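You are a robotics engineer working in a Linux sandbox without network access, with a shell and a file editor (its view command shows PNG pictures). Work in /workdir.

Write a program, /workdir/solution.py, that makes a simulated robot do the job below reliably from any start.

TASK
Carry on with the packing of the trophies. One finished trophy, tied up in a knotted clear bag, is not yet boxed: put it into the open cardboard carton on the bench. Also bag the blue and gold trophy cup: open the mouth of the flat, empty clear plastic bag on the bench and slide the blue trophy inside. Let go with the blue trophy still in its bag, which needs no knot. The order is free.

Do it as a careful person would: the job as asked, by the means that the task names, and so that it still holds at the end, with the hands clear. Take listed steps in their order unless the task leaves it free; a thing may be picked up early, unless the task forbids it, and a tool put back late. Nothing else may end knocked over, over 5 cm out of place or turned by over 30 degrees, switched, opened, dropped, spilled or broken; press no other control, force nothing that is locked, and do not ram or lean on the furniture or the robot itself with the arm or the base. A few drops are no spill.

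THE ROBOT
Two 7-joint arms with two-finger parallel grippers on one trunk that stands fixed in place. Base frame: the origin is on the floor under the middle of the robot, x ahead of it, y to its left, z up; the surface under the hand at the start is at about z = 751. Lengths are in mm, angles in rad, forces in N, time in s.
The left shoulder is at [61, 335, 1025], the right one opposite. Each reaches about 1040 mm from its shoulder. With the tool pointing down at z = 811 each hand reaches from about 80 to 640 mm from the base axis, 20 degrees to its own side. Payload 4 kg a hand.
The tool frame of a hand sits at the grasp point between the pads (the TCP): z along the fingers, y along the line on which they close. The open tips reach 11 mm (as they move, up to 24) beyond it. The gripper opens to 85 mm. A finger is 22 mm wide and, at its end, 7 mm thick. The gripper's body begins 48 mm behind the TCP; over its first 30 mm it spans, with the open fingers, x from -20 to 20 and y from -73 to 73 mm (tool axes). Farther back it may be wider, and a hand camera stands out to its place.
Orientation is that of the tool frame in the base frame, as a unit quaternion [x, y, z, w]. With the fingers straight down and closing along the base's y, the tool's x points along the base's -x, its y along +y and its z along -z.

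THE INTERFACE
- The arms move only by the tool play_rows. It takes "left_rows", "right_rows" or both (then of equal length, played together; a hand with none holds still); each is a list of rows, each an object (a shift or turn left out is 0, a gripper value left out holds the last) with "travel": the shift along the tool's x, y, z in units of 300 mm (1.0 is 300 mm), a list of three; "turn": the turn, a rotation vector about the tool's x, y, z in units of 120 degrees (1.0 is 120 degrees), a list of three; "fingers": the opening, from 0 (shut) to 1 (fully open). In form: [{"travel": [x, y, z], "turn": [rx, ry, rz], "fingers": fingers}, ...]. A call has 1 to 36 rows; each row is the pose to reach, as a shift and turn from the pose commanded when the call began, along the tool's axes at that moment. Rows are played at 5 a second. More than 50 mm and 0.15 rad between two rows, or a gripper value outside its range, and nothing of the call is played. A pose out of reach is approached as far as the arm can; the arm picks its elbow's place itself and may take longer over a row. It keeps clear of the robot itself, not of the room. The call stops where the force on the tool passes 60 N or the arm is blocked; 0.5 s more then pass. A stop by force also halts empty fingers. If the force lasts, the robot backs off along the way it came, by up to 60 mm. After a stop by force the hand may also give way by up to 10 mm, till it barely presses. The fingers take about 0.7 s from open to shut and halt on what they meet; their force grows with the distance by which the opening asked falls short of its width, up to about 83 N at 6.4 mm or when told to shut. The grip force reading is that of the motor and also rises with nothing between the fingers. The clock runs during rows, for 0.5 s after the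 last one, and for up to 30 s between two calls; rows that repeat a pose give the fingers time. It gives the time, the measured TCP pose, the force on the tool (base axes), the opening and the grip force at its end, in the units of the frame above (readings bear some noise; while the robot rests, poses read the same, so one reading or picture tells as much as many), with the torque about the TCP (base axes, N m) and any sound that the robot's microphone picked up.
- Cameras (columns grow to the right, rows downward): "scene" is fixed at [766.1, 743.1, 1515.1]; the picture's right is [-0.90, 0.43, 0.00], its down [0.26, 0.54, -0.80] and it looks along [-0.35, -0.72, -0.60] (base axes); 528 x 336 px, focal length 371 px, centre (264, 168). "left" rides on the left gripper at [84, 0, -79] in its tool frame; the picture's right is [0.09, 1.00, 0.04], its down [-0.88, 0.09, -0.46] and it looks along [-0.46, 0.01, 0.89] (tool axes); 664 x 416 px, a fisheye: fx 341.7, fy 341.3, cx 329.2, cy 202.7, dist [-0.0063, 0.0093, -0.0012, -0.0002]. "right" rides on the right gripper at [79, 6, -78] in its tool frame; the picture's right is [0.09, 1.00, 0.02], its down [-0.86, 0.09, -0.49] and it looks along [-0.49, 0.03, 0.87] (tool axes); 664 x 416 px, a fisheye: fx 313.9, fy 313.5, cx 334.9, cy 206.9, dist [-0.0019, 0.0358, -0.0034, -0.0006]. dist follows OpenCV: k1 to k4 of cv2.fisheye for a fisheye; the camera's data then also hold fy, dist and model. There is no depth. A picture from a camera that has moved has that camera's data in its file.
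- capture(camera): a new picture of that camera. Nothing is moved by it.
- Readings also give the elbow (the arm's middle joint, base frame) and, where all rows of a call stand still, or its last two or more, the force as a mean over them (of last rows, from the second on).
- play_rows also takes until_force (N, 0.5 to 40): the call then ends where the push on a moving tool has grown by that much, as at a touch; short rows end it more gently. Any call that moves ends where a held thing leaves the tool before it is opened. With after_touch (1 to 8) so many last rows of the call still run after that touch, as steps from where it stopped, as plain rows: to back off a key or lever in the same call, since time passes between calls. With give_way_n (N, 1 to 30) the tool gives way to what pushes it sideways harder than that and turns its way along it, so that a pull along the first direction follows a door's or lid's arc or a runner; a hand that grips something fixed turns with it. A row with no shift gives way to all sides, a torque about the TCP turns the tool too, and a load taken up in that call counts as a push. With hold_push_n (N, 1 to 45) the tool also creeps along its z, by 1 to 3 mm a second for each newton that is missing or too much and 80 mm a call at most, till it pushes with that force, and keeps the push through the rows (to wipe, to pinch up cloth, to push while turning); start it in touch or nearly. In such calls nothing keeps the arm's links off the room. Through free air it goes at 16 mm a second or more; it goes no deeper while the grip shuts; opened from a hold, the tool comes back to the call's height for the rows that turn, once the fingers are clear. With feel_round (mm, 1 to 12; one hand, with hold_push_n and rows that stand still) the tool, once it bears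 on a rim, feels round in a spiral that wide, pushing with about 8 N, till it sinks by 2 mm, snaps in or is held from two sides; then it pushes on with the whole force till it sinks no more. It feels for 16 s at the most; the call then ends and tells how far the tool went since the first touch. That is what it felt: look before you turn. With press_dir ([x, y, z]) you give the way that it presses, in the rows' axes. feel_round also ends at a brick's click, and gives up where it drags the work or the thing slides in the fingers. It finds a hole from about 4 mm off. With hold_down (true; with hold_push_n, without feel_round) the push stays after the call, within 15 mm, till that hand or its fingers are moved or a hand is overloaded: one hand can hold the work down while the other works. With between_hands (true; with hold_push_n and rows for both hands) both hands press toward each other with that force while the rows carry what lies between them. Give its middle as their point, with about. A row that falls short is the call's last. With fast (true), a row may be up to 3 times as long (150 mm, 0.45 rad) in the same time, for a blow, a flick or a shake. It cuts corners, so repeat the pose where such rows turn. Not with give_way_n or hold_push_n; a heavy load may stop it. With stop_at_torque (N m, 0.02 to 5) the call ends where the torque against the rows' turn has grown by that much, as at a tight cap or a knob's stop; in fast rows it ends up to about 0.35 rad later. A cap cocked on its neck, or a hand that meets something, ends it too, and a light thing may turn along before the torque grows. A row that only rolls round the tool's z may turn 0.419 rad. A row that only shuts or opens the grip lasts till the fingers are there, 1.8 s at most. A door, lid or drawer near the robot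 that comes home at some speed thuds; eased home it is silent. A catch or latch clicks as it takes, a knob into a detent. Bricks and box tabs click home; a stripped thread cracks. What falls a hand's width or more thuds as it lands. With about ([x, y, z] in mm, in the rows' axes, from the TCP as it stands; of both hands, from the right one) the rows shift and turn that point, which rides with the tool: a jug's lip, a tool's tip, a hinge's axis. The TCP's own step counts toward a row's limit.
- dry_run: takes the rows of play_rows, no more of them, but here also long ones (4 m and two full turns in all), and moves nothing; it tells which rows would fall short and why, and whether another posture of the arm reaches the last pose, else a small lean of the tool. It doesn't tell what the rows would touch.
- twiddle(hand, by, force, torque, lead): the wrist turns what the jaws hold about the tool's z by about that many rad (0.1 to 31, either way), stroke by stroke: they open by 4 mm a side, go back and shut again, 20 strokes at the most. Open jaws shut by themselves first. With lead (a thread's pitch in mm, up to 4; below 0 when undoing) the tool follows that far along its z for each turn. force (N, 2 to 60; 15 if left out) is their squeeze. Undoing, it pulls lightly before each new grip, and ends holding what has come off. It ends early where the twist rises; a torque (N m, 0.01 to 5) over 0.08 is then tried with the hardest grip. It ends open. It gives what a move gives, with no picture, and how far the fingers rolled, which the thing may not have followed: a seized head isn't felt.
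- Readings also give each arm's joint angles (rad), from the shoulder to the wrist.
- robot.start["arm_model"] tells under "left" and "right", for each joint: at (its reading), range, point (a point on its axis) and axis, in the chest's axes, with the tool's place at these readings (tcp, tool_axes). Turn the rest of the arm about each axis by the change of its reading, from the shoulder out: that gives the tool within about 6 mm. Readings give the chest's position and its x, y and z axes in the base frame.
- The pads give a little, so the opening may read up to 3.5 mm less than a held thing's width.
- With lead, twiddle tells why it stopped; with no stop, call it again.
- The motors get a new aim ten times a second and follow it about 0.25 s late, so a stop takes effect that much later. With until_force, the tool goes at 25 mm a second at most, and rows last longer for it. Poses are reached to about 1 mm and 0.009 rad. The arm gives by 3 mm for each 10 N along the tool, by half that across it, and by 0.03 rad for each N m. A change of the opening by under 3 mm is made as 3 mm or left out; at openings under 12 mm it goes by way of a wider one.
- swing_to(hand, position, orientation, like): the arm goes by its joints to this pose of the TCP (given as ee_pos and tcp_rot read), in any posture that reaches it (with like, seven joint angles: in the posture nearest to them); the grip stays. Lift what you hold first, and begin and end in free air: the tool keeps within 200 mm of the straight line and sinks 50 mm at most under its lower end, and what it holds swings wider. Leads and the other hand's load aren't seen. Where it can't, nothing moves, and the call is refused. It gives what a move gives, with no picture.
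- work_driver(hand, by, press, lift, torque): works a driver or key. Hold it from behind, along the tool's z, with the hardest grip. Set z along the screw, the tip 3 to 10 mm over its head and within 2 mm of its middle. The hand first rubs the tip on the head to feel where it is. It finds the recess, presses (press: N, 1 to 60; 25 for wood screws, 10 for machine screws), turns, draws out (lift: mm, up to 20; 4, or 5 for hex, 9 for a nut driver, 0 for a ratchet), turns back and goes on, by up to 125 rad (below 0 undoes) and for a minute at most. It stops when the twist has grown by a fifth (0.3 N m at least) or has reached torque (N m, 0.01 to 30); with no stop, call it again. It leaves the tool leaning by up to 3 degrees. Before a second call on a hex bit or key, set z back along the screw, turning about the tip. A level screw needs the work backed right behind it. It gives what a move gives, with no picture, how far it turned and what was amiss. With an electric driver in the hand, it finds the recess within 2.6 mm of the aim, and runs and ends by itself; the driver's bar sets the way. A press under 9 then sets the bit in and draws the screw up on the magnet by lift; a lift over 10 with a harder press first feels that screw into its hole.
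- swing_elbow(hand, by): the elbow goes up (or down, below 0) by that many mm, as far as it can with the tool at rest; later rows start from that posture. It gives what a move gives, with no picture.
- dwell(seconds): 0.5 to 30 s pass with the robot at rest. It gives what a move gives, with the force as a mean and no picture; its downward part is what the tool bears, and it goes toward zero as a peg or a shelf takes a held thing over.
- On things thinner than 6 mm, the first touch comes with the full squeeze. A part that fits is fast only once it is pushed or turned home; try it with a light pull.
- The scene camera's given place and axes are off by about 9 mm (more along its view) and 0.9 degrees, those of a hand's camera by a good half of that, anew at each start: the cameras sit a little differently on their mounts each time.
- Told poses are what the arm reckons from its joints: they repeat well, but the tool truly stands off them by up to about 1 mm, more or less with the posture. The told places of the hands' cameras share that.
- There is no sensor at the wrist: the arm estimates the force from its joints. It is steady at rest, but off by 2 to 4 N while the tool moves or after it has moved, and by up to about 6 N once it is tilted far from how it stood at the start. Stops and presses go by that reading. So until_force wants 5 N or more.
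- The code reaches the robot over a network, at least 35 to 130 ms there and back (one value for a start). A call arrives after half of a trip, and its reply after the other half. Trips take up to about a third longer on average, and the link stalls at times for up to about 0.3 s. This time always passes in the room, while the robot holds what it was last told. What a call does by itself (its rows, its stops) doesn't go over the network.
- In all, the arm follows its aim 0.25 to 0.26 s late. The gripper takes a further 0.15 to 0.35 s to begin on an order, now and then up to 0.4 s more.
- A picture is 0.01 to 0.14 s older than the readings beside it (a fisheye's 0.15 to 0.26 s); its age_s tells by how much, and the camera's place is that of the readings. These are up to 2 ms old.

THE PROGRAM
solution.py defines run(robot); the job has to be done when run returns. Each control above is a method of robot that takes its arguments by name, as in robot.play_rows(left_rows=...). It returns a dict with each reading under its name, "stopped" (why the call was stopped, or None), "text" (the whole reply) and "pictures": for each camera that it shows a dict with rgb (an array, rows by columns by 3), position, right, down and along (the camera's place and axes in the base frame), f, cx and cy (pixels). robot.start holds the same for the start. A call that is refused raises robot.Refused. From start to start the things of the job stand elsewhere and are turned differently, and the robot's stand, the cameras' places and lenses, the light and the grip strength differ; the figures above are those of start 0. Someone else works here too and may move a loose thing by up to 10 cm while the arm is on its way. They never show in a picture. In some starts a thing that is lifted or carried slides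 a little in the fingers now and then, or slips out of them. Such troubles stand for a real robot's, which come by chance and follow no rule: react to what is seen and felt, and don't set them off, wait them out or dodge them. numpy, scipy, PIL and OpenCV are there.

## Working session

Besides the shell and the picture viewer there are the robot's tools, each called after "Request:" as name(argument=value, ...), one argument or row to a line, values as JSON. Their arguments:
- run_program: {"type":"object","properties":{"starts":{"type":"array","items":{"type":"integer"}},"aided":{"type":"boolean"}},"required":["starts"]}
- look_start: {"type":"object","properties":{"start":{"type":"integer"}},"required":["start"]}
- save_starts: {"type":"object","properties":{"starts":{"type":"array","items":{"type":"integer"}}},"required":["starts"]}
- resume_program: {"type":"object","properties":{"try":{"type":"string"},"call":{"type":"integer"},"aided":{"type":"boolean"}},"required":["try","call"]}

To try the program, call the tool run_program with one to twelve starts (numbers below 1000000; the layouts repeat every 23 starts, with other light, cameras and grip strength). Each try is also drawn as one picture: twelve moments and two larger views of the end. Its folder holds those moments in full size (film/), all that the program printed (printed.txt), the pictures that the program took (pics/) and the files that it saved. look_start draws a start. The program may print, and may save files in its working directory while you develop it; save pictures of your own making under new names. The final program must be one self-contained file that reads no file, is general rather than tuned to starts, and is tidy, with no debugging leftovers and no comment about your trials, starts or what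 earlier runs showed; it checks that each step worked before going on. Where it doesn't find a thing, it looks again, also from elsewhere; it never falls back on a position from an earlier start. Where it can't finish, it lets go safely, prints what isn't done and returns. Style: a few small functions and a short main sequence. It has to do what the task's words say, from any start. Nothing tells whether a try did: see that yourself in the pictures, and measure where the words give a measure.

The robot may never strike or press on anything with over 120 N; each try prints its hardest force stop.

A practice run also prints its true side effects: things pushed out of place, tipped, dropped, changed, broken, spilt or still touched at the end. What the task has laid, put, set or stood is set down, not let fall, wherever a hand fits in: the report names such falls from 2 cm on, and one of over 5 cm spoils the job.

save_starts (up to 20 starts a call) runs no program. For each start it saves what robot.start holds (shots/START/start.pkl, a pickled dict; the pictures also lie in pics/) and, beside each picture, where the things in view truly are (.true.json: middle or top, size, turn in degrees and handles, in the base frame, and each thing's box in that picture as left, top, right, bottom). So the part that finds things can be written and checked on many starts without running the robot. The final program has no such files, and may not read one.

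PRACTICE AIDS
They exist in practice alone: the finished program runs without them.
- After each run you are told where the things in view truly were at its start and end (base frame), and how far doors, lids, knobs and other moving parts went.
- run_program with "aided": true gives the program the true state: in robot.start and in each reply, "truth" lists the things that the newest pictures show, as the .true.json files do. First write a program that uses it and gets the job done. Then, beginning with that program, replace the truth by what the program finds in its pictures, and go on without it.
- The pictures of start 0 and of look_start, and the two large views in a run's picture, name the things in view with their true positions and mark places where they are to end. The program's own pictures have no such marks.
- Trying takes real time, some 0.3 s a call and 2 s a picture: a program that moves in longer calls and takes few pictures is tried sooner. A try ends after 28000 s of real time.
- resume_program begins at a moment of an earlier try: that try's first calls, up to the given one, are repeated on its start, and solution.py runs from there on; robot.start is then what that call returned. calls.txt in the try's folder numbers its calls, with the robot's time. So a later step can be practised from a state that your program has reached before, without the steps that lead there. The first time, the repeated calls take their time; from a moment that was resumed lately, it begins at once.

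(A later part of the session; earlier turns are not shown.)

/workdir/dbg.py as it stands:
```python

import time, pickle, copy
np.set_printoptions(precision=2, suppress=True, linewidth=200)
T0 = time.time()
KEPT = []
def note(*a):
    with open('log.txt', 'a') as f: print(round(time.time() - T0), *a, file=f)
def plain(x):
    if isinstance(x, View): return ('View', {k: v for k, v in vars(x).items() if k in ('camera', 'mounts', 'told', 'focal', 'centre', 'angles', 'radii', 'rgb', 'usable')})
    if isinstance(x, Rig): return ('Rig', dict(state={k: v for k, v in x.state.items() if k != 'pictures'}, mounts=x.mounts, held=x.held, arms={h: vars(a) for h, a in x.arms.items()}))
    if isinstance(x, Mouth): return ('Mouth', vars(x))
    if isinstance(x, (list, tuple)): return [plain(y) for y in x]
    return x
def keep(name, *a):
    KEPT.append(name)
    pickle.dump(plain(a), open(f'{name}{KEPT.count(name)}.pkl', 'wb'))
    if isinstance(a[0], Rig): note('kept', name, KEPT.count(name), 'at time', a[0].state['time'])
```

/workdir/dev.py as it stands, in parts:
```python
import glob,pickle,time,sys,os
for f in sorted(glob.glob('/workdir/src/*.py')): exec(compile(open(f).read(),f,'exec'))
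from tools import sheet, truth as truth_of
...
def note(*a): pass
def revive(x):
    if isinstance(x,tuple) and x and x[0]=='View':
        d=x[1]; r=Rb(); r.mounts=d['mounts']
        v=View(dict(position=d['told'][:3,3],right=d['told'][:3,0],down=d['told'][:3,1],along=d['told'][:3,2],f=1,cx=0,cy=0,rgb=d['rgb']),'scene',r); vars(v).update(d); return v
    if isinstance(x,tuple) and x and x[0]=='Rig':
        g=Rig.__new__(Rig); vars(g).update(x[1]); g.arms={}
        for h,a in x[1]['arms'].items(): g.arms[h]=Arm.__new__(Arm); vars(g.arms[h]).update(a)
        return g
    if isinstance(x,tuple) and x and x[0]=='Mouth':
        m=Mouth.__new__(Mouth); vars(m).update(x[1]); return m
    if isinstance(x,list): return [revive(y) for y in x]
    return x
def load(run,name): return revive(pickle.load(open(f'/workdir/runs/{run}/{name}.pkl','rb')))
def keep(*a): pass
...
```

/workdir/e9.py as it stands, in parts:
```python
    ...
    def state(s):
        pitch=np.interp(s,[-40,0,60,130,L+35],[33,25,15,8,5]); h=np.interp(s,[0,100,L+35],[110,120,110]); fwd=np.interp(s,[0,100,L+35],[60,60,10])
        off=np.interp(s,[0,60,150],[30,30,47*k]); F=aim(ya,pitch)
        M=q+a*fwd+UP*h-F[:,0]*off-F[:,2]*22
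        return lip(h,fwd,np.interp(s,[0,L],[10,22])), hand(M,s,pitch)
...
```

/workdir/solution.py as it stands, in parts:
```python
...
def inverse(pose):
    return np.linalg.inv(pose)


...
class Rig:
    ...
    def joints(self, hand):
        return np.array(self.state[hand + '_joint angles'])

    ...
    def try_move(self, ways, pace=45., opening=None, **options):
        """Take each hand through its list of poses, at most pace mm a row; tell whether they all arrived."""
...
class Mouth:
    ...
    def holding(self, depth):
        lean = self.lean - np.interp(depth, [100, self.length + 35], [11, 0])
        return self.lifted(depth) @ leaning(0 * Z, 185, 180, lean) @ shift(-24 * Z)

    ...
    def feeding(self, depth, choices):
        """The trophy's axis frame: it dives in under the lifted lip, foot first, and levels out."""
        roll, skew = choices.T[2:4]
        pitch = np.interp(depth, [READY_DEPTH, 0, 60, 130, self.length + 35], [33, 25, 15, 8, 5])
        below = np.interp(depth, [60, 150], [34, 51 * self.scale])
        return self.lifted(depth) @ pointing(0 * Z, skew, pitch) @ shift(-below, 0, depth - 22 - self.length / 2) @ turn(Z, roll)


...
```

View /workdir/v/s1.png

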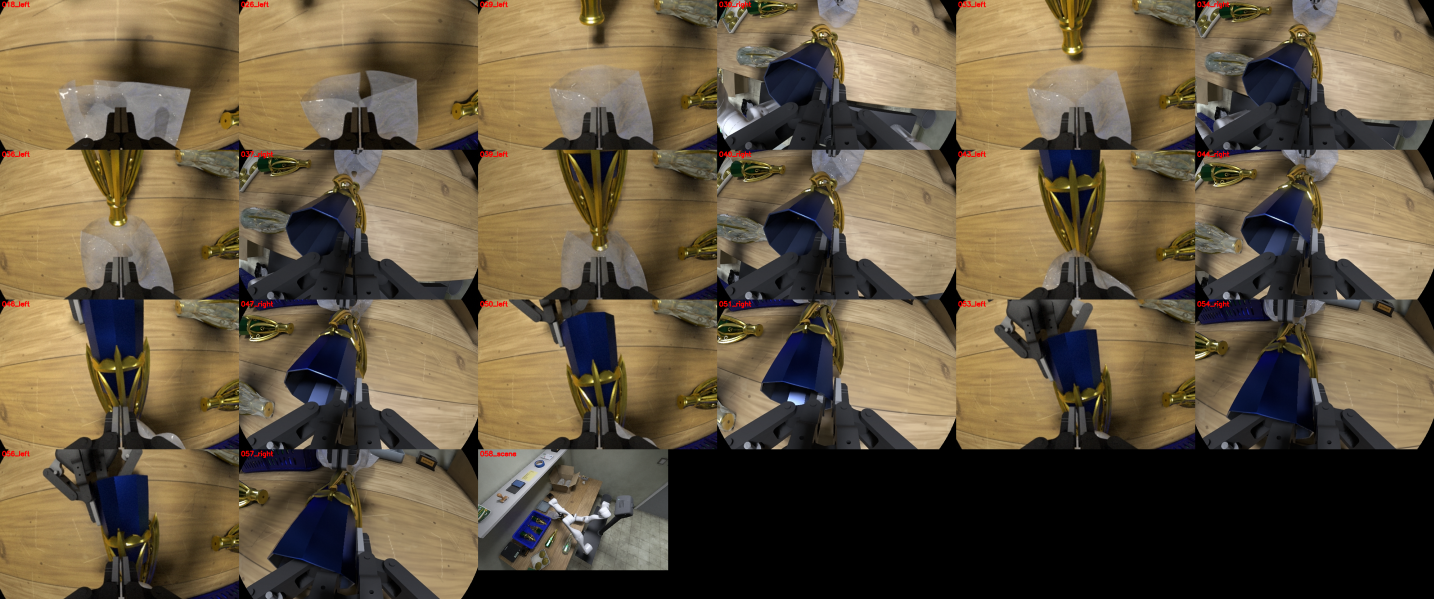

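```bash
cd /workdir && cat > mk.py <<'EOF'
# mk.py main.py [run state]  -> solution.py
import sys,glob,base64,re
s=''.join(open(f).read() for f in sorted(glob.glob('src/*.py')))+open('dbg.py').read()
if len(sys.argv)>2:
    d=open('dev.py').read(); s+=d[d.index('def revive'):d.index('def load')]
    s+=f"SAVED={base64.b64encode(open(f'runs/{sys.argv[2]}/{sys.argv[3]}.pkl','rb').read())!r}\n"
    s+="def resumed(robot):\n    import base64\n    rig,*rest=revive(pickle.loads(base64.b64decode(SAVED))); rig.robot=robot; rig.state=robot.dwell(seconds=.5); return (rig,*rest)\n"
open('solution.py','w').write(s+open(sys.argv[1]).read())
EOF
cat > e20.py <<'EOF'
def run(robot):
    rig,bench,choice,mouth=resumed(robot); grip=inverse(rig.held['right'])
    for d in np.linspace(264,mouth.deepest,4):
        ok=rig.try_move({'left':[mouth.holding(d)],'right':[mouth.feeding(d,choice)@grip]},pace=10)
        note(d,ok,rig.joints('left'),rig.joints('right'),[l for l in rig.state['text'].split('\n') if 'row' in l])
        if not ok: break
EOF
python mk.py e20.py 025_start24 state2
```

```text
(no output)
```

Request:
resume_program(
  try="025_start24",
  call=116,
)

```text
start 24: the program ran to its end; ended at 211 s after 5 calls; force stops 0; side effects: stock cup is still touched; bag is still touched; picture: runs/031_start24/film.png
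truly, at the start (base frame, mm): knotted trophy pack middle [386.0, 374.0, 891.0], turned 9.0 degrees; packing carton middle [770.0, -505.0, 945.0], turned -13.0 degrees; trophy cup middle [406.0, -204.0, 901.0], turned 90.0 degrees; clear plastic bag middle [725.0, 93.0, 867.0]; packing carton left flap middle [566.0, -457.0, 1093.0], turned to 125.1 degrees (shut 0.0, open 125.0)
truly, at the end (base frame, mm): knotted trophy pack middle [776.0, -517.0, 901.0], turned -101.0 degrees; packing carton middle [770.0, -505.0, 945.0], turned -13.0 degrees; trophy cup middle [716.0, 91.0, 902.0], turned -22.0 degrees; clear plastic bag middle [717.0, 100.0, 898.0]; trophy cup middle [614.0, 414.0, 901.0], turned -99.0 degrees; trophy cup middle [906.0, 293.0, 910.0], turned 161.0 degrees; weighing tray middle [1028.0, 40.0, 886.0], turned 0.0 degrees
truly, parts that move: packing carton left flap turns from 0 (shut) to 125 (open) degrees: 125.1 at the start, 125.1 to 125.2 on the way, 125.2 at the end; packing carton rear flap turns from 0 (shut) to 110 (open) degrees: 96 at the start, 96 to 96 on the way, 96 at the end; packing carton near flap turns from 0 (shut) to 140 (open) degrees: 140.3 at the start, 140.3 to 140.4 on the way, 140.4 at the end; packing carton right flap turns from 0 (shut) to 110 (open) degrees: 104 at the start, 104 to 104.1 on the way, 104.1 at the end
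```

```bash
cd /workdir && cat runs/031*/log.txt
```

```text
364 264.0 True [ 0.31  1.05 -0.31  0.36  0.12  2.05  2.6 ] [ 1.15  0.87  0.18  1.99 -1.02 -1.    0.12] ['left hand out of reach, approached as far as the arm can: row 1 (row 1: joint 6 at its end (1 is at the shoulder); short by 5.0 mm and 0.052 rad)']
370 278.10056143310527 True [ 0.33  1.04 -0.19  0.36  0.02  2.06  2.62] [ 1.13  0.87  0.18  1.97 -1.   -0.99  0.11] []
374 292.20112286621054 True [ 0.32  1.03 -0.2   0.4   0.01  2.04  2.62] [ 1.12  0.89  0.19  1.95 -0.99 -0.99  0.11] []
380 306.3016842993158 True [ 0.32  1.02 -0.2   0.46  0.01  2.02  2.61] [ 1.1   0.91  0.19  1.94 -0.96 -0.99  0.08] []
```

```bash
cd /workdir && ls && wc -l src/*.py && cat src/a_base.py src/b_view.py
```

```text
cmp.py
col.py
crop.py
cz.py
dbg.py
dev.py
e1.py
e10.py
e11.py
e12.py
e13.py
e14.py
e15.py
e16.py
e17.py
e18.py
e19.py
e2.py
e20.py
e3.py
e4.py
e5.py
e6.py
e7.py
e8.py
e9.py
exp.py
ikfit.py
kin.py
lay.py
lib.py
mk.py
pics
pv.py
runs
sh.py
shelf.py
shots
solution.py
src
start0
t1.py
t10.py
t11.py
t12.py
t13.py
t14.py
t15.py
t16.py
t17.py
t18.py
t19.py
t2.py
t20.py
t21.py
t22.py
t23.py
t3.py
t4.py
t5.py
t6.py
t7.py
t8.py
t8b.py
t9.py
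tools.py
v
zoom.py
  214 src/a_base.py
  122 src/b_view.py
  171 src/c_find.py
  134 src/d_plan.py
   74 src/e_look.py
   60 src/f_pack.py
  156 src/g_bag.py
  931 total
"""Box the knotted trophy pack and slide the blue trophy into the flat bag.

Poses are 4 x 4 matrices in the base frame; lengths are in mm, angles in degrees, joints in rad.
The sizes of things are nominal ones and are multiplied by the measured scale of the workplace.
"""
import itertools
from types import SimpleNamespace

import cv2
import numpy as np
from scipy import ndimage, optimize
from scipy.spatial.distance import cdist
from scipy.spatial.transform import Rotation

X, Y, Z = np.eye(3)
HANDS = ('left', 'right')
FULL_OPENING = 85.


class Setback(Exception):
    """A step did not work."""


# ---------------------------------------------------------------- geometry

def unit(v):
    return v / np.linalg.norm(v, axis=-1, keepdims=True)


def shift(*parts):
    """The pose, or stack of poses, for a shift given as a vector or as x, y and z."""
    vector = np.stack(np.broadcast_arrays(*parts), -1) if len(parts) > 1 else np.asarray(parts[0])
    pose = np.tile(np.eye(4), vector.shape[:-1] + (1, 1))
    pose[..., :3, 3] = vector
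    return pose


def turn(axis, degrees, about=0 * Z):
    spin = np.radians(degrees)[..., None] * axis
    pose = shift(0 * spin)
    pose[..., :3, :3] = Rotation.from_rotvec(spin).as_matrix()
    return shift(about) @ pose @ shift(-about)


def inverse(pose):
    return np.linalg.inv(pose)


def place(pose):
    return pose[..., :3, 3]


def apply(pose, points):
    """Points (n, 3) given in a frame, or in each of many frames, as seen from the base."""
    return np.asarray(points, float) @ np.swapaxes(pose[..., :3, :3], -1, -2) + pose[..., None, :3, 3]


def heading(v):
    return np.degrees(np.arctan2(v[1], v[0]))


def pointing(at, yaw, pitch):
    """A frame whose z points along yaw and pitch degrees below level; its x (the camera's side) is on top."""
    return shift(at) @ turn(Z, yaw) @ turn(Y, pitch - 90) @ turn(X, 180)


def leaning(at, camera, toward, degrees):
    """A tool that points down with its camera on the given side, then tipped to point toward a heading."""
    return shift(at) @ turn(turn(Z, toward)[:3, 1], -degrees) @ pointing(0 * Z, camera, 90)


def difference(a, b):
    """The shift and the rotation vector, in a's axes, that lead from pose a to pose b."""
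    step = inverse(a) @ b
    return place(step), Rotation.from_matrix(step[..., :3, :3]).as_rotvec()


def between(a, b, count):
    """Evenly spaced poses after a, up to b; a and b may be stacks of poses."""
    travel, spin = difference(a, b)
    return [a @ shift(travel * part) @ turn(spin, np.degrees(part)) for part in np.arange(1, count + 1) / count]


def steps(a, b, length, angle):
    """How many steps of at most that length (mm) and angle (rad) lead from a to b."""
    travel, spin = (np.linalg.norm(v, axis=-1).max() for v in difference(a, b))
    return int(max(travel / length, spin / angle)) + 1


# ---------------------------------------------------------------- the robot

class Arm:
    """The kinematics of one arm, for many postures at once."""

    def __init__(self, start, hand):
        model = start['arm_model'][hand]
        chest = shift(start['chest position'])
        chest[:3, :3] = np.transpose(start['chest axes'])
        self.zero, self.limits = np.array(model['at']), (np.array(model['range']) + [.08, -.08]).T
        self.limits[0, 3] = .3
        self.points, self.axes = apply(chest, model['point']), unit(np.array(model['axis']) @ chest[:3, :3].T)
        self.tool = shift(*apply(chest, [model['tcp']]))
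        self.tool[:3, :3] = Rotation.from_quat(start[hand + '_tcp_rot']).as_matrix()
        self.shoulder = self.points[1]

    def forward(self, joints):
        """The tool's poses, a point on each joint's axis and those axes."""
        link, points, axes = shift(0 * joints[:, :3]), [], []
        for point, axis, angles in zip(self.points, self.axes, np.degrees(joints - self.zero).T):
            points.append(apply(link, [point])[:, 0])
            axes.append(link[:, :3, :3] @ axis)
            link = link @ turn(axis, angles, point)
        return link @ self.tool, np.stack(points, 1), np.stack(axes, 1)

    def follow(self, joints, goals, rounds=3):
        """The postures reached by the least joint motion, as the robot does it, and the mm they fall short."""
        for remaining in range(rounds, -1, -1):
            tool, points, axes = self.forward(joints)
            spin = Rotation.from_matrix(goals[:, :3, :3] @ np.swapaxes(tool[:, :3, :3], 1, 2)).as_rotvec()
            error = np.hstack([(place(goals) - place(tool)) / 300, spin])
            if not remaining:
                return joints, 300 * np.linalg.norm(error, axis=1)
            effect = np.concatenate([np.cross(axes, place(tool)[:, None] - points) / 300, axes], 2)
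            damped = np.swapaxes(effect, 1, 2) @ effect + 1e-3 * np.eye(6)
            step = (effect @ np.linalg.solve(damped, error[..., None]))[..., 0]
            step /= np.maximum(1, np.abs(step).max(1, keepdims=True) / .4)
            joints = np.clip(joints + step, *self.limits)

    def upright(self, goals):
        """The postures with the elbow up, and the wrist bent back for a level tool, and the mm they fall short."""
        (stretched,), (points,), (axes,) = self.forward(np.zeros((1, 7)))
        upper, fore, hand = np.linalg.norm(np.diff([*points[1::2], place(stretched)], axis=0), axis=1)
        x, y, z = (place(goals) - hand * goals[:, :3, 2] - self.shoulder).T
        bend = np.arccos(np.clip((x ** 2 + y ** 2 + z ** 2 - upper ** 2 - fore ** 2) / (2 * upper * fore), -1, .99))
        swing = np.arctan2(y, x)
        bow = np.arctan2(np.hypot(x, y), z) - np.arctan2(fore * np.sin(bend), upper + fore * np.cos(bend))
        forearm = Rotation.from_euler('ZY', np.column_stack([swing, bow + bend]))
        wrist = (forearm.inv() * Rotation.from_matrix(goals[:, :3, :3] @ stretched[:3, :3].T)).as_euler('ZYZ')
        wrist = np.where(goals[:, 2, 2:3] > -.5, wrist * [1, -1, 1] - np.sign(wrist) * [np.pi, 0, np.pi], wrist)
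        joints = np.column_stack([swing, bow, 0 * bow, bend, wrist])
        return self.follow(joints * np.sign(axes.sum(1)), goals)


class Rig:
    """The robot's controls, in terms of poses."""

    def __init__(self, robot):
        self.robot, self.state = robot, robot.start
        self.arms = {hand: Arm(robot.start, hand) for hand in HANDS}
        self.mounts = {camera: np.zeros(6) for camera in HANDS + ('scene',)}
        self.held = dict.fromkeys(HANDS)

    def pose(self, hand):
        pose = shift(self.state[hand + '_ee_pos'])
        pose[:3, :3] = Rotation.from_quat(self.state[hand + '_tcp_rot']).as_matrix()
        return pose

    def joints(self, hand):
        return np.array(self.state[hand + '_joint angles'])

    def opening(self, hand):
        return self.state[hand + '_opening']

    def force(self, hand):
        return np.array(self.state[hand + '_ft_force'])

    def look(self, *cameras):
        self.state = self.robot.dwell(seconds=.5)
        return [View(self.robot.capture(camera=camera)['pictures'][camera], camera, self) for camera in cameras]

    def try_move(self, ways, pace=45., opening=None, **options):
        """Take each hand through its list of poses, at most pace mm a row; tell whether they all arrived."""
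        ends = {hand: [self.pose(hand)] + list(way) for hand, way in ways.items()}
        paths = {hand: [] for hand in ways}
        for leg in range(len(next(iter(ways.values())))):
            count = max(steps(*way[leg:leg + 2], pace, min(.135, .03 + pace / 400)) for way in ends.values())
            for hand, way in ends.items():
                paths[hand] += between(*way[leg:leg + 2], count)
        fingers = {} if opening is None else {'fingers': opening / FULL_OPENING}
        for first in range(0, len(next(iter(paths.values()))), 36):
            parts = {hand: np.array(path[first:first + 36]) for hand, path in paths.items()}
            rows = {hand + '_rows': [dict(travel=(travel / 300).tolist(), turn=(np.degrees(spin) / 120).tolist(), **fingers)
                                     for travel, spin in zip(*difference(self.pose(hand), part))]
                    for hand, part in parts.items()}
            self.state = self.robot.play_rows(**rows, **options)
            if self.state['stopped'] or any(steps(self.pose(hand), part[-1], 8, .06) > 1 for hand, part in parts.items()):
                return False
        return True

    def move(self, hand, *way, **options):
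        if not self.try_move({hand: way}, **options):
            raise Setback(f'the {hand} hand did not get there ({self.state["stopped"] or "out of reach"})')

    def grip(self, hand, opening, rows=2, **options):
        self.state = self.robot.play_rows(**{hand + '_rows': [{'fingers': opening / FULL_OPENING}] * rows}, **options)
        return self.opening(hand)

    def swing(self, hand, joints):
        """Go to a posture by the joints, in hops so short that the tool keeps to the way planned."""
        now = self.joints(hand)
        hops = np.linspace(now, joints, int(np.abs(joints - now).max() / .7 + 1.97))[1:]
        for hop, pose in zip(hops, self.arms[hand].forward(hops)[0]):
            self.state = self.robot.swing_to(hand=hand, position=place(pose).tolist(), like=hop.tolist(),
                                             orientation=Rotation.from_matrix(pose[:3, :3]).as_quat().tolist())
            if self.state['stopped']:
                raise Setback(f'the {hand} arm was stopped ({self.state["stopped"]})')

    def untwist(self, hand):
        """Bring the arm into its upright posture while the tool stays where it is."""
        pose, arm, now = self.pose(hand)[None], self.arms[hand], self.joints(hand)
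        change = arm.upright(pose)[0] - now
        hops = int(np.abs(change).max() / .6 + .65)
        for hop in range(1, hops + 1):
            self.swing(hand, arm.follow(now + change * hop / hops, pose, 8)[0][0])

# ---------------------------------------------------------------- pictures

def blur(image, sigma):
    return cv2.GaussianBlur(image, (0, 0), sigma)


def mounted(pose, error):
    """A camera's pose, corrected by a shift and a rotation vector in its own axes."""
    step = shift(error[:3])
    step[:3, :3] = cv2.Rodrigues(error[3:])[0]
    return pose @ step


class View:
    """One picture with its camera, and maps of it that hardly depend on the light's strength."""

    def __init__(self, picture, camera, rig):
        self.camera, self.mounts = camera, rig.mounts
        self.told = shift(picture['position'])
        self.told[:3, :3] = np.transpose([picture['right'], picture['down'], picture['along']])
        self.focal = np.array([picture['f'], picture.get('fy', picture['f'])])
        self.centre = np.array([picture['cx'], picture['cy']]) - .5
        self.angles = np.linspace(0, 1.45, 600)
        self.radii = (self.angles * np.polyval([*picture['dist'][::-1], 1], self.angles ** 2)
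                      if 'dist' in picture else np.tan(self.angles))
        self.rgb = np.ascontiguousarray(picture['rgb'], np.uint8)
        red, green, blue = np.moveaxis(np.log(blur(np.float32(self.rgb), .7) + 10), 2, 0)
        self.light = (red + green + blue) / 3
        self.usable = self.clear_of_gripper(rig) if camera in HANDS else np.ones(red.shape, bool)
        wood = (red > blue + .15) & (red > np.median(red)) | (red - blue == (red - blue).max())
        self.blueness, self.greenness = (tint - np.median(tint[wood]) for tint in (blue - green, green - red))
        self.blue = np.clip((self.blueness + self.greenness - .55) / .3, 0, 1) * np.clip((blue - red) / .25, 0, 1)
        self.gold = np.clip((-self.blueness - .15) / .2, 0, 1)

    @property
    def pose(self):
        return mounted(self.told, self.mounts[self.camera])

    def clear_of_gripper(self, rig):
        in_tool = inverse(rig.pose(self.camera)) @ self.told
        rays = self.rays(np.dstack(np.indices(self.light.shape)[::-1])) @ in_tool[:3, :3].T
        reach = (in_tool[0, 3] - 5) / np.maximum(-rays[..., :1], 1e-3)
        _, across, along = np.moveaxis(place(in_tool) + rays * reach, 2, 0)
        beside = np.abs(across) - rig.opening(self.camera) / 2
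        gripper = (along < np.interp(beside, [16, 27, 80], [42, 4, -40])) & ((beside > -8) | (along < -35))
        black = ndimage.binary_opening(self.rgb.max(2) < 4, iterations=2)
        return ~gripper & ~ndimage.binary_dilation(black, iterations=5)

    def rays(self, pixels):
        """Unit rays in the camera's axes."""
        flat = (pixels - self.centre) / self.focal
        radius = np.linalg.norm(flat, axis=-1, keepdims=True) + 1e-9
        angle = np.interp(radius, self.radii, self.angles)
        return np.concatenate([flat / radius * np.sin(angle), np.cos(angle)], -1)

    def pixels(self, points):
        pose = self.pose
        local = (points - place(pose)) @ pose[:3, :3]
        radius = np.linalg.norm(local[..., :2], axis=-1, keepdims=True) + 1e-9
        spread = np.interp(np.arctan2(radius, local[..., 2:]), self.angles, self.radii, right=9)
        return self.centre + self.focal * spread * local[..., :2] / radius

    def at(self, image, points):
        """A map's values where the points appear; NaN where they can't be seen."""
        pixels = np.float32(self.pixels(points)).reshape(-1, points.shape[-2], 2)
        masked = np.where(self.usable, np.float32(image), np.float32('nan'))
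        return cv2.remap(masked, pixels, None, cv2.INTER_LINEAR, borderValue=np.nan).reshape(points.shape[:-1])


def plane(frame, reach_x, reach_y, pitch):
    """A grid of points on a frame's xy plane, indexed [x, y]."""
    x, y = (np.arange(-int(reach / pitch), int(reach / pitch) + 1) * pitch for reach in (reach_x, reach_y))
    return place(frame) + x[:, None, None] * frame[:3, 0] + y[:, None] * frame[:3, 1]


def matched_rays(views):
    """For the features that two views share: the views' numbers and the two rays."""
    sift, features, pairs, rays = cv2.SIFT_create(contrastThreshold=.012), [], [], []
    for view in views:
        spots, codes = sift.detectAndCompute(cv2.cvtColor(view.rgb, cv2.COLOR_RGB2GRAY), np.uint8(view.usable))
        features.append((view.rays(np.array([spot.pt for spot in spots]) - .25), codes))
    for i, j in itertools.combinations(range(len(views)), 2):
        for best, second in cv2.BFMatcher().knnMatch(features[i][1], features[j][1], k=2):
            if best.distance < .78 * second.distance:
                pairs.append((i, j))
                rays.append((features[i][0][best.queryIdx], features[j][0][best.trainIdx]))
    return np.array(pairs), np.array(rays)


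def calibrate(rig, views):
    """Find how the cameras truly sit on their mounts: rays to the same feature must meet."""
    pairs, rays = matched_rays(views)
    usual = np.array([3.5, 3.5, 7, .006, .006, .006]) * [[1], [1], [1.7]]

    def misses(errors):
        rig.mounts.update(zip(rig.mounts, errors.reshape(3, 6) * usual))
        poses = np.array([view.pose for view in views])[pairs]
        a, b = np.einsum('nkij,nkj->kni', poses[..., :3, :3], rays)
        base = place(poses[:, 1]) - place(poses[:, 0])
        lever = np.linalg.norm(np.cross(base, a), axis=1) + np.linalg.norm(np.cross(base, b), axis=1) + 100
        return 450 * (np.cross(a, b) * base).sum(1) / lever

    errors = np.zeros(18)
    for tolerance in (6, 3, 1.5, 1, .7, .7):
        weights = 1 / (1 + (misses(errors) / tolerance) ** 2) / tolerance
        errors = optimize.least_squares(lambda e: np.r_[weights * misses(e), e], errors).x
    misses(errors)


def bench_height(views):
    """The height at which the grain of the bench lines up in all views."""
    def agreement(height, pitch):
        grid = plane(shift(540, 0, height), 260, 420, pitch)
        tops = [view.at(blur(view.light, pitch / 3), grid) for view in views]
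        grain = np.nan_to_num([np.tanh((top - blur(top, 2)) / .015) for top in tops])
        return (grain.sum(0) ** 2).sum() / (grain ** 2).sum()

    lowest = min(view.pose[2, 3] for view in views)
    rough = max(np.arange(lowest - 620, lowest - 220, 5), key=lambda height: agreement(height, 5))
    return max(rough + np.arange(-8, 8.1, .5), key=lambda height: agreement(height, 2))
```

```bash
cd /workdir && cat src/c_find.py
```

```text
# ---------------------------------------------------------------- finding things

BAG_LENGTH, BAG_WIDTH = 311., 160.


def lying(guesses, height):
    """Frames on the bench for rows of x, y and heading."""
    return shift(guesses[..., 0], guesses[..., 1], height) @ turn(Z, guesses[..., 2])


def every(*ranges):
    return np.array(list(itertools.product(*ranges)), float)


def search(score, guesses, spread, keep=48, rounds=9):
    """Refine the best guesses by ever smaller random steps; score gets the rows and how coarse they are (1 to 0)."""
    def rate(rows, coarse):
        return np.concatenate([score(rows[i:i + 2000], coarse) for i in range(0, len(rows), 2000)])

    random, values = np.random.default_rng(0), rate(guesses, 1)
    for coarse in .68 ** np.arange(rounds):
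        seeds = guesses[np.argsort(-values)[:max(3, int(keep * coarse))]]
        tries = seeds[:, None] + coarse * np.multiply(spread, random.normal(size=(len(seeds), 60, len(spread))))
        tries[:, 0] = seeds
        rated = rate(tries.reshape(-1, len(spread)), coarse).reshape(len(seeds), -1)
        guesses, values = tries[np.arange(len(seeds)), rated.argmax(1)], rated.max(1)
    return guesses[values.argmax()], values.max()


def carton_panels():
    """The corners of the carton's walls and open flaps, in its own frame."""
    for side, out, half, height, angle in ((270, 140, 145, 145, 140), (180, 145, 139, 142, 125),
                                           (90, 140, 145, 145, 96), (0, 145, 139, 142, 104)):
        foot, fold = np.array([out, 0, 0]), np.array([out, 0, height])
        tip = fold + 139 * turn(Y, angle)[:3, :3] @ -X
        for low, high in ((foot, fold), (fold, tip)):
            yield apply(turn(Z, side), [low - half * Y, low + half * Y, high + half * Y, high - half * Y])


def edge_distances(view, bins):
    """For each of several directions, how far each pixel is from an edge that runs that way."""
    dx, dy = (cv2.Sobel(blur(view.light, 1), -1, *order) * 100 for order in ((1, 0), (0, 1)))
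    edges = (cv2.Canny(np.int16(dx), np.int16(dy), 14, 36, L2gradient=True) > 0) & view.usable
    direction = np.arctan2(dx, -dy)
    return np.array([cv2.distanceTransform(np.uint8(~edges | (np.abs(np.sin(direction - angle)) > .26)), cv2.DIST_L2, 3)
                     for angle in np.arange(bins) * np.pi / bins])


def find_carton(views, height, scale):
    """The carton's frame and scale, from the edges of its walls and flaps, and how well they fit."""
    bins, panels = 12, np.array(list(carton_panels()))
    edges = np.concatenate([panels[:, [1, 2]], panels[:, [2, 3]], panels[1::2, [3, 0]], panels[::2, [0, 1]]])
    distances = [edge_distances(view, bins) for view in views]

    def score(guesses, coarse):
        marks = np.linspace(edges[:, 0], edges[:, 1], 5 if coarse == 1 else 9, axis=1)[:, 1:-1]
        points = apply(lying(guesses, height), marks.reshape(-1, 3) * guesses[:, 3, None, None])
        total = 0
        for view, distance in zip(views, distances):
            pixels = view.pixels(points).reshape(len(guesses), *marks.shape[:2], 2)
            run = np.gradient(pixels, axis=2)
            direction = np.rint(np.arctan2(run[..., 1], run[..., 0]) * bins / np.pi).astype(int) % bins
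            inside = np.clip(pixels, 0, np.subtract(view.usable.shape[::-1], 1))
            column, row = np.moveaxis(np.rint(inside).astype(int), 3, 0)
            seen = view.usable[row, column] & (inside == pixels).all(3)
            support = 1 / (1 + (distance[direction, row, column] / (1.5 + 9 * coarse)) ** 2)
            total += (seen * (support - .1 - .25 * coarse)).mean((1, 2))
        return total / len(views)

    guesses = every(range(420, 1080, 32), range(-820, -60, 32), range(0, 360, 8), [scale])
    best, fit = search(score, guesses, [16, 16, 4, .01])
    quarters = best + np.outer(range(0, 360, 90), [0, 0, 1, 0])
    best, fit = search(score, np.repeat(quarters, 4, 0), [10, 10, 3, .01])
    return lying(best, height), best[3], fit


# The ends of round things, from the tip inward: rows of (distance from the middle toward the foot, radius).
TROPHY_CUP = np.array([(-113, 28), (-106, 27.7), (-95, 27), (-84, 26.5), (-73, 26)])
TROPHY_FOOT = np.array([(113.5, 13.5), (110, 13.5), (100, 11), (93, 11)])
PACK_TOP = np.array([(-119, 33), (-110, 33), (-85, 38.5), (-60, 40), (-35, 41), (-10, 37)])
PACK_FOOT = np.array([(119, 16.5), (110, 16.5), (90, 19), (65, 24.5), (40, 28), (15, 34)])


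def axis_frame(frame, scale):
    """For a round thing that lies at a bench frame: the frame at its middle whose z runs toward its foot."""
    return frame @ pointing(26 * scale * Z, 0, 6)


def outline(view, axes, shape, grow):
    """For many poses of a round thing: points on the outline of one of its ends, pushed outward by grow."""
    along, radii = axes[:, None, :3, 2], shape[:, 1:]
    middles, outward = place(axes)[:, None] + shape[:, :1] * along, np.sign(shape[0, 0]) * along
    sight = unit(middles - place(view.pose))
    side = unit(np.cross(along, sight))
    bulge = np.cross(along, side) * np.sign((sight * outward).sum(2, keepdims=True))
    flanks = [(middles + sign * (radii + grow) * side)[:, 1:] for sign in (-1, 1)]
    tip = [(middles + radii * (part * side + np.sqrt(1 - part ** 2) * bulge) + grow * outward)[:, :1]
           for part in np.linspace(-.75, .75, 6)]
    return np.concatenate(flanks + tip, 1)


def contrast(view, image, axes, shape, margin):
    """By how much a map is higher just inside an outline than just outside it."""
    inner, outer = (view.at(image, outline(view, axes, shape, grow)) for grow in (-margin, margin))
    return inner - outer


def along_axis(view, image, axes, first, last):
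    return view.at(image, apply(axes, np.linspace(first, last, 8)[:, None] * Z))


def seen_mean(samples):
    """The mean of each row over all views; what could not be seen counts a little against it."""
    samples = np.hstack(samples)
    return np.nansum(samples, 1) / np.where(np.isnan(samples), .3, 1).sum(1)


def trophy_fit(views, axes, scale, coarse):
    cup, foot, stem = [], [], []
    for view in views:
        blue, gold = (blur(image, 1 + 4 * coarse) for image in (view.blue, view.gold))
        cup.append(contrast(view, blue, axes, TROPHY_CUP * scale, 2.5 + 12 * coarse))
        foot.append(contrast(view, gold, axes, TROPHY_FOOT * scale, 2.5 + 8 * coarse))
        stem.append(along_axis(view, gold - .3, axes, 0, 110 * scale))
    return .6 * seen_mean(cup) + .25 * seen_mean(foot) + (.1 + .3 * coarse) * seen_mean(stem)


def pack_fit(views, axes, scale, coarse):
    film, bare = [], []
    for view in views:
        milky, shiny = blur(view.greenness + .3 * view.blueness, 1 + 4 * coarse), blur(view.blue + view.gold, 4)
        for end in (PACK_TOP * scale, PACK_FOOT * scale):
            film.append(np.tanh(contrast(view, milky, axes, end, 8 + 10 * coarse) / .04 - .7))
            bare += [view.at(shiny, outline(view, axes, end, grow)) for grow in (-20, 12)]
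    return seen_mean(film) - 2 * np.maximum(seen_mean(bare) - .05, 0)


def find_round(fit, views, bench, near=None):
    """The axis frame of the trophy or the pack, lying on the bench outside the carton, and how well it fits."""
    def score(guesses, coarse):
        axes = axis_frame(lying(guesses, bench.height), bench.scale)
        moved = 0 if near is None else np.linalg.norm(apply(axes - near, [100 * Z, -100 * Z]), axis=2).max(1)
        return fit(views, axes, bench.scale, coarse) - np.interp(moved, [20, 100], [0, .1])

    guesses = every(range(200, 860, 22), range(-700, 700, 22), range(0, 360, 15))
    guesses = guesses[np.abs(apply(inverse(bench.carton), guesses)[:, :2]).max(1) > 165 * bench.scale]
    if near is not None:
        guesses = guesses[np.linalg.norm(guesses[:, :2] - near[:2, 3], axis=1) < 140]
    best, value = search(score, guesses, [9, 9, 6])
    return axis_frame(lying(best, bench.height), bench.scale), value


def find_bag(views, height, scale):
    """The frame at the middle of the flat bag, with x from its mouth to its closed end, and how well it fits."""
    half = np.array([BAG_LENGTH, BAG_WIDTH, 0]) * scale / 2
    border = np.array([(x, y, 0) for x in (-1, 1) for y in (-.7, -.25, .25, .7)] +
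                      [(x, y, 0) for y in (-1, 1) for x in np.linspace(-.85, .85, 7)])

    def score(guesses, coarse):
        inner, outer = (apply(lying(guesses, height + 2), border * half + np.fix(border) * sign * (6 + 14 * coarse))
                        for sign in (-1, 1))
        total = 0
        for view in views:
            film = blur((view.blueness + view.greenness) * (1 - view.blue), 2 + 4 * coarse)
            total += np.nan_to_num(np.tanh((view.at(film, inner) - view.at(film, outer)) / .2)).mean(1)
        return total / len(views)

    best, value = search(score, every(range(440, 1000, 22), range(-350, 450, 22), range(-48, 49, 8)), [9, 9, 3])
    return lying(best, height), value
```

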